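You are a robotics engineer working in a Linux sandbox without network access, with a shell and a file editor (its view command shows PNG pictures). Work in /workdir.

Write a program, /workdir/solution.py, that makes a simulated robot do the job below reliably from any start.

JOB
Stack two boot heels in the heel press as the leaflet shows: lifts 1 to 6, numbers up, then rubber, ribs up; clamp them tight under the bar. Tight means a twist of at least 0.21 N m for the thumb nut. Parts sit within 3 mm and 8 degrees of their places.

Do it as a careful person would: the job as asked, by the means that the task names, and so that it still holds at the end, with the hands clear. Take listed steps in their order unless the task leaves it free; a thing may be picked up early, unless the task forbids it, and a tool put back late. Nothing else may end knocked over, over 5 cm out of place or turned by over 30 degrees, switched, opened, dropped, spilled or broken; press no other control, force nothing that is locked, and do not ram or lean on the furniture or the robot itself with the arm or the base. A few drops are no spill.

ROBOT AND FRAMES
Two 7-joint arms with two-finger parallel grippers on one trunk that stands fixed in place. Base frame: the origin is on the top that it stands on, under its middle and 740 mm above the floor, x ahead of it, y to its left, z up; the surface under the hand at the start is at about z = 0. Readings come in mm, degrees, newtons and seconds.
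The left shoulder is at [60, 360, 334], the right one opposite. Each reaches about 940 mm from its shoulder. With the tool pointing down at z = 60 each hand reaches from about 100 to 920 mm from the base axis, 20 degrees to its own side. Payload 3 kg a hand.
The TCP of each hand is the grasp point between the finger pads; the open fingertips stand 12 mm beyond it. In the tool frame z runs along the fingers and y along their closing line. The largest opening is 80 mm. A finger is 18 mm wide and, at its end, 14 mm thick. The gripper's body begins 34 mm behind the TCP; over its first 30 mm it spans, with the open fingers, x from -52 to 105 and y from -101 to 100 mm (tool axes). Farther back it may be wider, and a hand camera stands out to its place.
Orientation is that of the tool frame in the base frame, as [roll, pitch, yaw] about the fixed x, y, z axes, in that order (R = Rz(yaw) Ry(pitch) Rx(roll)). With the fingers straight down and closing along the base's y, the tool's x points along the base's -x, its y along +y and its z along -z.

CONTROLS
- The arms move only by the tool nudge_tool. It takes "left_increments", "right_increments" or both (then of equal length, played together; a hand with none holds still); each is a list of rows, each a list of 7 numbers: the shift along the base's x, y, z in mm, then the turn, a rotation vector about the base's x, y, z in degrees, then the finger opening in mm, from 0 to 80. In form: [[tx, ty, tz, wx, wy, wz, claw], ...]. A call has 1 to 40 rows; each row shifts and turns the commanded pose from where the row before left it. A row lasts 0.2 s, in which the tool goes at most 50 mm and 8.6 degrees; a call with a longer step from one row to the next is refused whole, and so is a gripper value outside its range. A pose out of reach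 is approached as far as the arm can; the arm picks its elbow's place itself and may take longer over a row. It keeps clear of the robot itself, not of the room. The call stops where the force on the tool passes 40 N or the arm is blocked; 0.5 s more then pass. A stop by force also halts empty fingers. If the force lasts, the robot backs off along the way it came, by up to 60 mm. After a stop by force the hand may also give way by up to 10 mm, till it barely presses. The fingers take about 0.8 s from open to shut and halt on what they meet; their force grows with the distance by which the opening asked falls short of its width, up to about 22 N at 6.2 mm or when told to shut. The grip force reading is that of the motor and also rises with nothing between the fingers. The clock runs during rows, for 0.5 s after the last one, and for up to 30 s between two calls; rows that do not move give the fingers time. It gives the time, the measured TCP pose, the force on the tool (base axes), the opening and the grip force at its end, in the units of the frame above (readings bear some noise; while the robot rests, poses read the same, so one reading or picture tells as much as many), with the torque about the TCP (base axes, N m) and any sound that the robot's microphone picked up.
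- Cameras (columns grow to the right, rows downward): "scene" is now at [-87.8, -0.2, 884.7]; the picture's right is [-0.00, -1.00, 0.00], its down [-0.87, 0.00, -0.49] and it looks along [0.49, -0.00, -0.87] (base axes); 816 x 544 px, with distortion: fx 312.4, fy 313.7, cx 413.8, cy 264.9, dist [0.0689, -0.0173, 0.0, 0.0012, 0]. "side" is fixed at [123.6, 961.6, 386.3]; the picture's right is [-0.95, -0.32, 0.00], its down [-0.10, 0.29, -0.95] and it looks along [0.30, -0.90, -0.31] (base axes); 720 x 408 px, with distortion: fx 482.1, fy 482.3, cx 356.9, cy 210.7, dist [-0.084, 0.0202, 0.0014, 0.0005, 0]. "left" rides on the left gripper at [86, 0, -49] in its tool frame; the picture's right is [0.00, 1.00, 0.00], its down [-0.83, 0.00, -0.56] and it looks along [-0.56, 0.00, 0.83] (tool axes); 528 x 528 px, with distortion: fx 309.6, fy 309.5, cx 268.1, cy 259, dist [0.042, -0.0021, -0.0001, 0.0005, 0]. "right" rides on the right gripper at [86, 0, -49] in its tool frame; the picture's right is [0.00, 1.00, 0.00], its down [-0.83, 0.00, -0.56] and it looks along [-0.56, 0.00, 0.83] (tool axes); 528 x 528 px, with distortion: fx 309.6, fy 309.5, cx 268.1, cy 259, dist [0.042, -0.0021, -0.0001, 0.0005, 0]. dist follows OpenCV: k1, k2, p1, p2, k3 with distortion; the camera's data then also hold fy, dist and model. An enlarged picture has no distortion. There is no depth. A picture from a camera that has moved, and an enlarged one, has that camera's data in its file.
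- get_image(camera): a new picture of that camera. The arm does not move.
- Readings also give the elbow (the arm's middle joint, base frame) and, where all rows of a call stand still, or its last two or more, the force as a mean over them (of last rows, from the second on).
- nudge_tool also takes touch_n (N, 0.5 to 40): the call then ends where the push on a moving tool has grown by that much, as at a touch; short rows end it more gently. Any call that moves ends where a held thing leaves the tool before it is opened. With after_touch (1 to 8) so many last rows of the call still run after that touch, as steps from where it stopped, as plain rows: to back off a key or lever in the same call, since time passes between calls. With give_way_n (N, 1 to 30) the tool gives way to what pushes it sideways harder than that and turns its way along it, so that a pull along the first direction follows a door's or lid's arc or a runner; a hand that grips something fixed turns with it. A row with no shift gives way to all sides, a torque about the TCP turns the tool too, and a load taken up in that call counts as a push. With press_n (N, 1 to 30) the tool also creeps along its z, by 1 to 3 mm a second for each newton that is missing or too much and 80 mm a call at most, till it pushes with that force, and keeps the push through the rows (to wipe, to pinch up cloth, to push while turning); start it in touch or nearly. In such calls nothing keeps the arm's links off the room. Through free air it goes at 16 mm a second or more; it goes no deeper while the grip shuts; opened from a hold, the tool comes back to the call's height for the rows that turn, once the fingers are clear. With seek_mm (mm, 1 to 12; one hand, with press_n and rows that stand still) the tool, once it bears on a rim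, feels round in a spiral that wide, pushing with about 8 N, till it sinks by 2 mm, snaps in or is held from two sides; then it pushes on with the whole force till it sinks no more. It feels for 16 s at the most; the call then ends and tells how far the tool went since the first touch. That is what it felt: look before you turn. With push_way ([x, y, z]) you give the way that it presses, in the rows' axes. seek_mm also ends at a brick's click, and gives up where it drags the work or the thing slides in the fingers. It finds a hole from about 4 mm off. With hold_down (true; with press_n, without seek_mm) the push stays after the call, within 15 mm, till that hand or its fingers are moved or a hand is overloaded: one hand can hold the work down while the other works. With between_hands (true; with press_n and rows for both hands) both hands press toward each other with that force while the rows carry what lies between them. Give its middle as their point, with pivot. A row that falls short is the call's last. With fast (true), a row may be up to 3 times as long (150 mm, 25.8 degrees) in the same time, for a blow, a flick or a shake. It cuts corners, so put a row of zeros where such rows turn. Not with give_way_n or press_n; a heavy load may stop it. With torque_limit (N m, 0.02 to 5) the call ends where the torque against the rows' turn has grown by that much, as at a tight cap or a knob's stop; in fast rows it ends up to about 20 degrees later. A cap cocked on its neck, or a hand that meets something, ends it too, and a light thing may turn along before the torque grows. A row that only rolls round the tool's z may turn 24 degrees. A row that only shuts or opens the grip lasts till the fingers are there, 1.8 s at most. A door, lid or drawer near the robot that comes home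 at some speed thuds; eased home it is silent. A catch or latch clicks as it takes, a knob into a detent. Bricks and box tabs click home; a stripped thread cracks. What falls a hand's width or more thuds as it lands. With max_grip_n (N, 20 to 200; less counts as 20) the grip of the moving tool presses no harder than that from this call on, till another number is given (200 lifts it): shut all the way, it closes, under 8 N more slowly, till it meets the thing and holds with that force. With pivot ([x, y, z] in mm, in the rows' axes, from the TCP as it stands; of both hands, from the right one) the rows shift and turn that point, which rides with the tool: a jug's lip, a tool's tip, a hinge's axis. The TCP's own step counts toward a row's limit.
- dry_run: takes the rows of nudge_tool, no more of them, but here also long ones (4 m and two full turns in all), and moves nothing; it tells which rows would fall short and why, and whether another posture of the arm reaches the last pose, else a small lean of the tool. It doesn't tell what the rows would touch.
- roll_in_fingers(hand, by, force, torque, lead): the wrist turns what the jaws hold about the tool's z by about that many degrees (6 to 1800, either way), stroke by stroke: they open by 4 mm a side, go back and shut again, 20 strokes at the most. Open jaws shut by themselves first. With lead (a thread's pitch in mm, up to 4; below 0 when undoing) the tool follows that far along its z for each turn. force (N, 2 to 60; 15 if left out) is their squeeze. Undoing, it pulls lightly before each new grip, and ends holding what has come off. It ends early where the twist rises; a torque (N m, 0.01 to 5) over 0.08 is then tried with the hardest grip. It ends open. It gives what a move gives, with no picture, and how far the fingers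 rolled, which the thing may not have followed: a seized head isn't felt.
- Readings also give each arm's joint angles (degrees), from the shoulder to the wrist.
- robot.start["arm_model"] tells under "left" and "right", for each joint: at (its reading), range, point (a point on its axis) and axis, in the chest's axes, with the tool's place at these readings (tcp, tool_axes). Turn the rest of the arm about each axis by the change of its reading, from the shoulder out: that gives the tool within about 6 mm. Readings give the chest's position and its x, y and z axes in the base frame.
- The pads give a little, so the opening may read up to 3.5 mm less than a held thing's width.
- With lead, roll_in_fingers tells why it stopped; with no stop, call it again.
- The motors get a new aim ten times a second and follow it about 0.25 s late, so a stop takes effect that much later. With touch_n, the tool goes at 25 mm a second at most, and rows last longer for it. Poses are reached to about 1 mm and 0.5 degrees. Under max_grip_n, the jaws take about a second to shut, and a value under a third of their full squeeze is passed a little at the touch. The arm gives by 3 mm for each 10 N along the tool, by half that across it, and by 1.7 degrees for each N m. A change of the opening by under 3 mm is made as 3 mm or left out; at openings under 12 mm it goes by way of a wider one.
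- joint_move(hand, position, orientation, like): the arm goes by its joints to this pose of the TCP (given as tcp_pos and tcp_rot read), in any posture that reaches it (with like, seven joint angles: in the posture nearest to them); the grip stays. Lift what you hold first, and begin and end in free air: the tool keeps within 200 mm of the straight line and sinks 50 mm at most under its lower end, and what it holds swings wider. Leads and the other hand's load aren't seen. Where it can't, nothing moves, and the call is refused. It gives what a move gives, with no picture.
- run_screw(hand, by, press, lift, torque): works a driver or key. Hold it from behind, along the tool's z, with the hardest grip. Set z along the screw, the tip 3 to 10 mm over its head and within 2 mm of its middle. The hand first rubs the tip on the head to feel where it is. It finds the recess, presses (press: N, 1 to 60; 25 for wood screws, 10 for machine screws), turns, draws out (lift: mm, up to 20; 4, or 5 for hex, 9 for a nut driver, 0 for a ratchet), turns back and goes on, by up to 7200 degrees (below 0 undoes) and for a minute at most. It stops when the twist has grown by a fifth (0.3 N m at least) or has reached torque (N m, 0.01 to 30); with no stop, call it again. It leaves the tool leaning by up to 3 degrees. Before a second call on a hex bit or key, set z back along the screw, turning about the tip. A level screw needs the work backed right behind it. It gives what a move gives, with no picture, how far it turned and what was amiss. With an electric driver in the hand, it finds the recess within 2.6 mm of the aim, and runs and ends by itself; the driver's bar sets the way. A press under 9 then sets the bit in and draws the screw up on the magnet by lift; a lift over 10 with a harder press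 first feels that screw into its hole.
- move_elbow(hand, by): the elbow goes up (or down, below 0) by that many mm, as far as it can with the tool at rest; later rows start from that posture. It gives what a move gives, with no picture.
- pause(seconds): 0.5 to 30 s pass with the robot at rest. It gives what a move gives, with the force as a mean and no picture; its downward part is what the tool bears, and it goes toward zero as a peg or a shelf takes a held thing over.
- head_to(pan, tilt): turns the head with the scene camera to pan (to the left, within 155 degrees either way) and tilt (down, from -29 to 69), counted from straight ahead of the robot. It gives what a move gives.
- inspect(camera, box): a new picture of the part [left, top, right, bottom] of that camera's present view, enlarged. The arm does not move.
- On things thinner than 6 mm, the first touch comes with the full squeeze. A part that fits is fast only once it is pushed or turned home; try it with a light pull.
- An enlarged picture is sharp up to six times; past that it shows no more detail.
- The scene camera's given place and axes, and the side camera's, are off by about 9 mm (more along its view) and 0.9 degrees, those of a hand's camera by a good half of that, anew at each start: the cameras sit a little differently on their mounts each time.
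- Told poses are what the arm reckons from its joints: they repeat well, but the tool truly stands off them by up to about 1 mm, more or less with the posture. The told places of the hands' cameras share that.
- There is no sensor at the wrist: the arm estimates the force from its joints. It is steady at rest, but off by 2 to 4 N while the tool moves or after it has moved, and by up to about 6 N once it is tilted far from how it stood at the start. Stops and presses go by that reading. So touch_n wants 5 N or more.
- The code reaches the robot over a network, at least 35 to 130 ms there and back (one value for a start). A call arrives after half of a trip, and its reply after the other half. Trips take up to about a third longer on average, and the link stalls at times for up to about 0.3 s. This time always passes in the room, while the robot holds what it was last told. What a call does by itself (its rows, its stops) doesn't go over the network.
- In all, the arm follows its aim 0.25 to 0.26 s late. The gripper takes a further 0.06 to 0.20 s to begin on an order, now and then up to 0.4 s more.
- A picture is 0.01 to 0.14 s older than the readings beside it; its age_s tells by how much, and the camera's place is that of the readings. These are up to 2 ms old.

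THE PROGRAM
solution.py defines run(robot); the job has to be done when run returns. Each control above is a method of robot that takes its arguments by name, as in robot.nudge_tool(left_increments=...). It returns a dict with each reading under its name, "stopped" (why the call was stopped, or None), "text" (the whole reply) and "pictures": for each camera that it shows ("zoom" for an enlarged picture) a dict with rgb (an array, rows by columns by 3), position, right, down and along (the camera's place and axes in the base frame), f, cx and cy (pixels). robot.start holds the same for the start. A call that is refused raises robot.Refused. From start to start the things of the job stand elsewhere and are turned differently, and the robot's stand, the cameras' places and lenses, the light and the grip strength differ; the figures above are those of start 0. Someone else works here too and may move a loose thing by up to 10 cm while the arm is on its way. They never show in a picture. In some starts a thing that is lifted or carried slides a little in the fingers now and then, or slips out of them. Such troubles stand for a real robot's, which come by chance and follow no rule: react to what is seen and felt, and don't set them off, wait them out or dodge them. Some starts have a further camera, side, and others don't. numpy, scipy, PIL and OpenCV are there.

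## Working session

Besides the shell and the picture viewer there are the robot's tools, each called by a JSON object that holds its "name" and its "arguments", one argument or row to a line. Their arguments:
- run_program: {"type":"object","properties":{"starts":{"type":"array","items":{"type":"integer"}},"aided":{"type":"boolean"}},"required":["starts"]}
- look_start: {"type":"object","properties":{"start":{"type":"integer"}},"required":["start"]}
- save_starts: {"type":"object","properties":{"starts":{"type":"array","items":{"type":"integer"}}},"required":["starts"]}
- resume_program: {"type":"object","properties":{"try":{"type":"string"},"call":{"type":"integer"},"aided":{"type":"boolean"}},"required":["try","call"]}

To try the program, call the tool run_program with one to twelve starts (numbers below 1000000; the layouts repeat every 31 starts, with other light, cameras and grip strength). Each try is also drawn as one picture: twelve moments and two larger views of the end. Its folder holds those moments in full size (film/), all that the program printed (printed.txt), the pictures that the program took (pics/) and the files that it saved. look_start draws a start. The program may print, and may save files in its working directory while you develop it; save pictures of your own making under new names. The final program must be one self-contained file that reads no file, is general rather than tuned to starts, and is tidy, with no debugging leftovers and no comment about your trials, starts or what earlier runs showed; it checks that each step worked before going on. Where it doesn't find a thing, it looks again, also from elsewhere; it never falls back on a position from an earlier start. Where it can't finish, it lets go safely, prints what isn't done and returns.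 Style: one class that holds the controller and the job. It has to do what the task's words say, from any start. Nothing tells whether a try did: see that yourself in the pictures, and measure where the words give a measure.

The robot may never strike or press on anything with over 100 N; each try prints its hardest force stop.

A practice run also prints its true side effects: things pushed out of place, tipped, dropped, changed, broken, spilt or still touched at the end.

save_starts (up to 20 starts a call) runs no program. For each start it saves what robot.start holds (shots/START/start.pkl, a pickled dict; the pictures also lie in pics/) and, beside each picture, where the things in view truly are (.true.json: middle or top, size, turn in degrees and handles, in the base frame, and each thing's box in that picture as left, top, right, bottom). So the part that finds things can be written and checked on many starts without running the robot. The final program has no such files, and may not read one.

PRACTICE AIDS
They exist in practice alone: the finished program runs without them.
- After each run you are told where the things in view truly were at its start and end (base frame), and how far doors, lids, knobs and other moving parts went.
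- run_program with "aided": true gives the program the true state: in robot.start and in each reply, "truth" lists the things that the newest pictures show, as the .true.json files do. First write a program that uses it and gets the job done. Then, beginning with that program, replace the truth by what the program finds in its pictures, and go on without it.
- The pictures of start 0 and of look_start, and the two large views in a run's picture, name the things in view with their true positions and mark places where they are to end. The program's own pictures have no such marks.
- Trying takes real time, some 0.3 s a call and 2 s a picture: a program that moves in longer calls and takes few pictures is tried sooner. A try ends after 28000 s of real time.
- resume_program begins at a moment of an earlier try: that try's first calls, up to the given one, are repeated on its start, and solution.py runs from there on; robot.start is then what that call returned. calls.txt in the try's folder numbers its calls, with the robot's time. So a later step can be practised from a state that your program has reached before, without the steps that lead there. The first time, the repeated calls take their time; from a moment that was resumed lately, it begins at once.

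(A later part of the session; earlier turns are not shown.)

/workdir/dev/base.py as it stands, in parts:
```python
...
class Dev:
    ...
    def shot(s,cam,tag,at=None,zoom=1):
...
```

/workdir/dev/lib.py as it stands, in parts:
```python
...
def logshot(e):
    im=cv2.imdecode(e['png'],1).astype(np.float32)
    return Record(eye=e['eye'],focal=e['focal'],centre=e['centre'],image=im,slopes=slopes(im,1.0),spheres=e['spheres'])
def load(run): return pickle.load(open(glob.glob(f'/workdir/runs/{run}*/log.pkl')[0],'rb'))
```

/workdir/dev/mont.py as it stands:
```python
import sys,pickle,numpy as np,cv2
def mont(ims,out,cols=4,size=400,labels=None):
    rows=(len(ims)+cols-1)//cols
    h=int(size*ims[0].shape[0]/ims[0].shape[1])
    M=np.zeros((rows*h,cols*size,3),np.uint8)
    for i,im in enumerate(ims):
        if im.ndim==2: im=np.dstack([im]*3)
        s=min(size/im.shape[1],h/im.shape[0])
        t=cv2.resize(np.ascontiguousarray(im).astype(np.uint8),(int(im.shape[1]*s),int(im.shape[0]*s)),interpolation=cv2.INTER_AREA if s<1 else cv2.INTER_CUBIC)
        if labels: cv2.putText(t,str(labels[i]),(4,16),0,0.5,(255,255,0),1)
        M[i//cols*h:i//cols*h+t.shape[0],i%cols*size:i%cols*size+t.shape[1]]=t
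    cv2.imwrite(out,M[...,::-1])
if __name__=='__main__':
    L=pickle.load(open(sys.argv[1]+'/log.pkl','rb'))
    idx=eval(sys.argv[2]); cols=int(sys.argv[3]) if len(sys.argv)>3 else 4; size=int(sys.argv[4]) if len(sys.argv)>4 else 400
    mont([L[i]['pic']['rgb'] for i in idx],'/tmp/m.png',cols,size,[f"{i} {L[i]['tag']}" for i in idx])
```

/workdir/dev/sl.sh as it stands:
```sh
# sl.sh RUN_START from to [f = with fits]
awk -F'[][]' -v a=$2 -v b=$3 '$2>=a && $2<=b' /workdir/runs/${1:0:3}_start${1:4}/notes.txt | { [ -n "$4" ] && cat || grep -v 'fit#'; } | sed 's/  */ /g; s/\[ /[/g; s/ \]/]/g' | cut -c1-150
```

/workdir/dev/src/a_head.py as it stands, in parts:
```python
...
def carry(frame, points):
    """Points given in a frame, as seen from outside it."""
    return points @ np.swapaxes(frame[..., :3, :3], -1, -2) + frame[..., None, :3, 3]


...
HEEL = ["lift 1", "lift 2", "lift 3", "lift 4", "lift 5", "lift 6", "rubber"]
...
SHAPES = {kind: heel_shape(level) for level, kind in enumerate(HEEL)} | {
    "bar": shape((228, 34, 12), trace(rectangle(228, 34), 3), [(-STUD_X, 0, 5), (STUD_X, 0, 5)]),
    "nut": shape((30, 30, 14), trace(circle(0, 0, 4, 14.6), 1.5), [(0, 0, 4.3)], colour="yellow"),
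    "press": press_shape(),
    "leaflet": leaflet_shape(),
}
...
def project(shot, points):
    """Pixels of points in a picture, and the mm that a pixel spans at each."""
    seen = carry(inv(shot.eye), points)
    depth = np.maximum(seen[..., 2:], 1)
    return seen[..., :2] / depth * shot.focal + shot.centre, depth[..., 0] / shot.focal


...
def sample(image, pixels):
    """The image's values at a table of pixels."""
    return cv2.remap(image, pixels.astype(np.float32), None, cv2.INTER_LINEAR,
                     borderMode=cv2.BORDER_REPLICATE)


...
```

View /tmp/m.png

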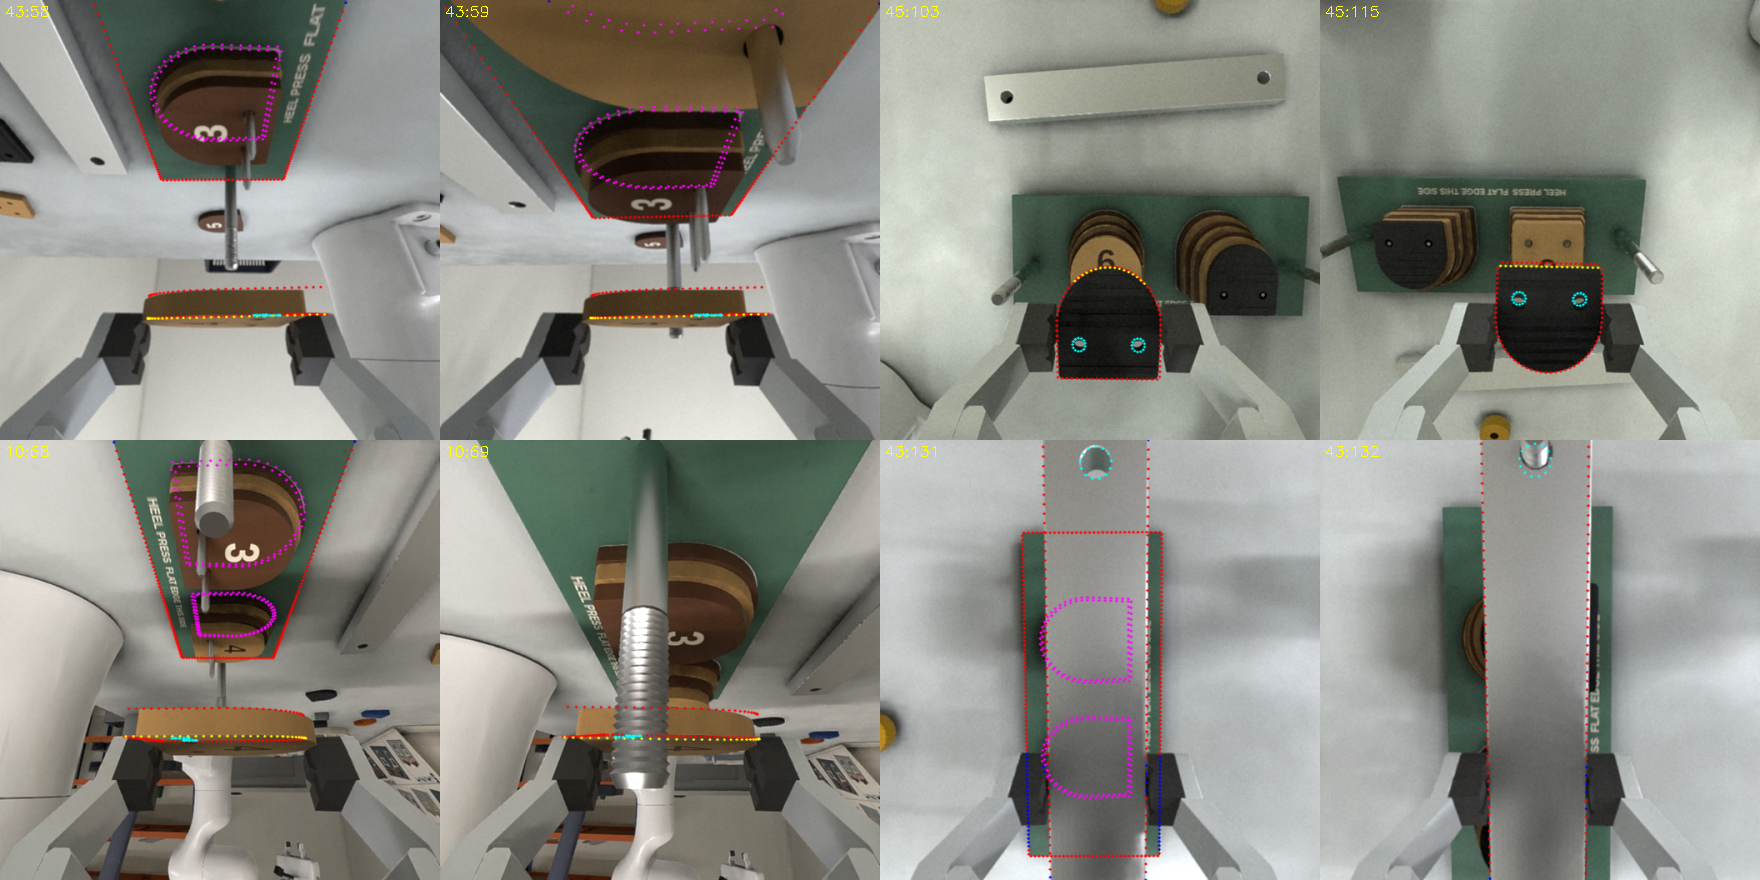

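```bash
cd /workdir/dev; grep -E "seated|thread" ../runs/034_start43/notes.txt | awk -F'[][]' '$2>330 && $2<445' | cut -c1-100; bash sl.sh 034_43 436 439; bash sl.sh 034_43 488 495; grep -h "seated" ../runs/034_start*/notes.txt | grep -v nut | python3 -c "
import sys,re,numpy as np
A=np.array([[float(x) for x in re.findall(r'-?\d+\.\d*',l.split('seated')[1])] for l in sys.stdin]); print(len(A)); print(np.percentile(A,[0,2,10,50,90,98,100],axis=0).round(2))"
```

```text
[334] thread [ 0.29 -0.15  0.26] 0.99 0.00
[337] seated lift 6 [ 0.15 -0.13  0.75] [1.25 0.18 0.53] 0.94 1.00
[369] thread [0.28 0.01 0.39] 0.89 0.00
[372] seated lift 6 [-0.03 -1.79  2.75] [3.1  0.11 0.29] 0.99 0.15
[390] thread [-0.13 -0.69  2.36] 0.97 0.00
[393] seated rubber [-0.38 -2.24  0.45] [-0.71 -0.94 -0.58] 0.86 0.19
[411] thread [0.05 0.   2.1 ] 0.95 0.00
[414] seated rubber [-0.3   0.41 -0.51] [2.09 0.14 0.62] 0.96 0.88
[436] nudge r t998 [254.5 106.2 133.3] q [72 25 -2 113 -10 70 -15] F [1.1 -0.5 -3.8] w 33.80 
[438] nudge r t1000 [215. 105. 135.2] q [74 23 0 116 -9 70 -12] F [1.6 -0.3 -4.] w 33.80 
[488] nudge r t1084 [254.8 92.9 133.9] q [67 18 2 124 -10 57 -16] F [0.6 0.2 -1.9] w 33.80 
[490] nudge r t1086 [256.4 92.1 114.1] q [67 20 2 125 -10 54 -16] F [0.6 -0.4 -1.3] w 33.80 
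[492] nudge r t1088 [256.6 92. 108.3] q [67 21 2 125 -10 54 -15] F [0.8 -0.3 -1.4] w 33.80 
[493] nudge r t1092 [256.2 91.6 81.9] q [67 24 2 125 -11 50 -15] F [1.3 -0.5 -2.3] w 33.80 stopped in row 17 (right hand): the force on the tool chang
[494] nudge r t1094 [255.6 91.1 77.5] q [67 24 2 125 -11 49 -14] F [1.8 -1.3 1.3] w 33.80 
[495] thread [-0.21 0.34 1.39] 1.00 0.00
126
[[-2.51 -2.68 -1.77 -1.41 -1.14 -1.72  0.8   0.12]
 [-1.53 -1.87 -1.4  -0.74 -0.84 -0.83  0.82  0.19]
 [-0.58 -1.31 -0.52 -0.38 -0.47 -0.46  0.92  0.31]
 [-0.15 -0.12  0.65  0.94  0.04  0.02  0.98  0.73]
 [ 0.39  0.4   2.95  2.27  0.36  0.36  0.99  1.  ]
 [ 0.64  0.74  4.26  3.13  1.34  1.08  1.    1.  ]
 [ 0.88  0.78  4.59  4.51  1.97  1.46  1.    1.  ]]
```

```bash
cd /workdir/dev; bash sl.sh 034_17 628 634; cat ../runs/0{29,30,31,32,33,34}*/notes.txt | grep REFUSED | sed 's/  */ /g' | cut -c1-80 | sort | uniq -c | head -20; grep -c "joint [lr] t" ../runs/034*/notes.txt | awk -F: '{s+=$2} END {print s}'; cat ed.py
```

```text
[628] nudge r t1426 [408.2 255.3 135.7] q [54 35 5 111 -18 4 -166] F [0.9 1.3 0.3] w 29.10 
[629] joint r t1430 [446.9 294.7 343.7] q [53 23 7 100 -3 20 -65] [1. -0. -1. -0. 2. -0. -2.] F [1.3 -1.4 0.9] w 29.10 
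[630] REFUSED joint_move [62. 51. 15. 77. 24. 47. 91.] it found no way there; nothing moved
[631] joint r t1433 [275.6 324.9 243.1] q [62 29 11 95 4 44 16] [-0. 0. 0. 0. -0. -0. 0.] F [1.7 0.5 0.1] w 29.10 
[632] joint r t1436 [233. 391.2 133.] q [62 51 15 76 24 48 90] [0. 0. -0. -0. 0. 0. -1.] F [2.5 0.5 -0.4] w 29.10 
[633] nudge r t1437 [233.5 391.5 133.1] q [62 51 14 77 24 47 90] F [2.2 1. -1.] w 29.10 
      1 [232] REFUSED joint_move [ 43. 21. 27. 132. -102. 2. 85.] it found no way there;
      1 [597] REFUSED joint_move [62. 58. 15. 62. 19. 65. 77.] it found no way there; no
      1 [599] REFUSED joint_move [62. 58. 15. 62. 19. 65. 77.] it found no way there; no
      1 [600] REFUSED joint_move [62. 54. 15. 61. 19. 69. 80.] it found no way there; no
      1 [602] REFUSED joint_move [62. 58. 15. 62. 19. 65. 77.] it found no way there; no
      1 [603] REFUSED joint_move [62. 54. 15. 61. 19. 69. 80.] it found no way there; no
      1 [604] REFUSED joint_move [ 56. 35. 3. 112. -14. 3. -168.] it found no way there;
      1 [630] REFUSED joint_move [62. 51. 15. 77. 24. 47. 91.] it found no way there; no
      1 [637] REFUSED joint_move [ 56. 29. 14. 121. -64. 2. -127.] it found no way there
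      1 [670] REFUSED joint_move [ 30. 10. 21. 122. -24. -1. -26.] it found no way there
      1 [679] REFUSED joint_move [ 38. 24. 24. 108. 11. 20. 44.] it found no way there; 
      1 [680] REFUSED joint_move [ 42. 24. 26. 113. 18. 12. 49.] it found no way there; 
      1 [777] REFUSED joint_move [ 54. 18. 3. 114. -13. -11. -35.] it found no way there
      1 [778] REFUSED joint_move [ 55. 16. 18. 113. 6. 1. -2.] it found no way there; no
      1 [779] REFUSED joint_move [ 50. 14. 17. 128. 41. -1. 67.] it found no way there; 
      1 [781] REFUSED joint_move [ 49. 23. 14. 127. 63. 5. 98.] it found no way there; n
      1 [782] REFUSED joint_move [ 49. 23. 14. 127. 63. 5. 98.] it found no way there; n
      1 [784] REFUSED joint_move [ 49. 23. 14. 127. 63. 5. 98.] it found no way there; n
      1 [811] REFUSED joint_move [ 49. 30. 21. 120. -71. 5. -122.] it found no way there
      1 [820] REFUSED joint_move [ 58. 16. 5. 118. -18. 5. -8.] it found no way there; n
1011
class Ed:
    def __init__(s,p): s.p='/workdir/dev/src/'+p; s.s=open(s.p).read()
    def rep(s,a,b,n=1):
        assert s.s.count(a)>=1,('missing',a)
        assert n==0 or s.s.count(a)==n,('count',s.s.count(a),a)
        s.s=s.s.replace(a,b)
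    def between(s,a,b,new):
        i=s.s.index(a); j=s.s.index(b,i) if b else len(s.s)
        s.s=s.s[:i]+new+s.s[j:]
    def save(s): compile(s.s,s.p,'exec'); open(s.p,'w').write(s.s)
```

```bash
cd /workdir/dev; cp -r src src_bak2; cat > t.py <<'E'
from lib import *
def marking(shot, found):
    size = SHAPES[found.kind].size
    x, y = np.meshgrid(np.arange(-8, 8.1, 0.4), np.arange(-4, 15.1, 0.4))
    points = carry(found.frame, np.dstack([x, y, np.full(x.shape, size[2])]))
    patch = np.log(sample(shot.image, project(shot, points)[0]).mean(2) + 5)
    if found.kind=='rubber': patch=patch.mean(1,keepdims=True)
    return (cv2.GaussianBlur(patch, None, 1) - cv2.GaussianBlur(patch, None, 6)).std()
R={}
for d in sorted(glob.glob('/workdir/runs/034*/log.pkl')):
    L=pickle.load(open(d,'rb'))
    for i,e in enumerate(L):
        for f in e['fits']:
            if f['kind'] in HEEL and len(f['spread'])==6 and f['spread'][2]==0.7 and f['match']>.75:
                R.setdefault(f['kind'],[]).append((round(float(marking(logshot(e),Record(**f))),3),d.split('start')[1][:2]+f':{i}'))
for k,v in sorted(R.items()): v.sort(); print(k,len(v),v[:7],v[-1])
E
python3 t.py
```

```text
lift 1 25 [(0.008, '17:50'), (0.011, '17:38'), (0.013, '17:40'), (0.015, '17:48'), (0.201, '45:19'), (0.202, '10:29'), (0.217, '35:24')] (0.255, '17:20')
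lift 2 18 [(0.208, '10:39'), (0.219, '19:35'), (0.224, '10:34'), (0.227, '45:35'), (0.228, '17:65'), (0.234, '45:40'), (0.237, '43:37')] (0.273, '5/:37')
lift 3 20 [(0.31, '33:44'), (0.311, '10:57'), (0.319, '39:44'), (0.319, '5/:52'), (0.323, '45:50'), (0.324, '45:45'), (0.325, '17:77')] (0.344, '35:39')
lift 4 23 [(0.179, '5/:62'), (0.185, '43:57'), (0.205, '35:54'), (0.218, '45:68'), (0.221, '45:63'), (0.251, '43:75'), (0.251, '43:83')] (0.327, '10:78')
lift 5 18 [(0.311, '39:64'), (0.319, '45:80'), (0.328, '33:64'), (0.33, '43:93'), (0.331, '19:69'), (0.331, '35:66'), (0.334, '17:99')] (0.373, '17:92')
lift 6 21 [(0.243, '5/:78'), (0.292, '45:85'), (0.293, '45:92'), (0.296, '39:76'), (0.301, '19:81'), (0.301, '43:98'), (0.305, '39:69')] (0.331, '17:104')
rubber 21 [(0.03, '45:102'), (0.032, '5/:93'), (0.038, '19:95'), (0.039, '39:81'), (0.043, '39:86'), (0.043, '45:97'), (0.047, '45:124')] (0.123, '17:123')
```

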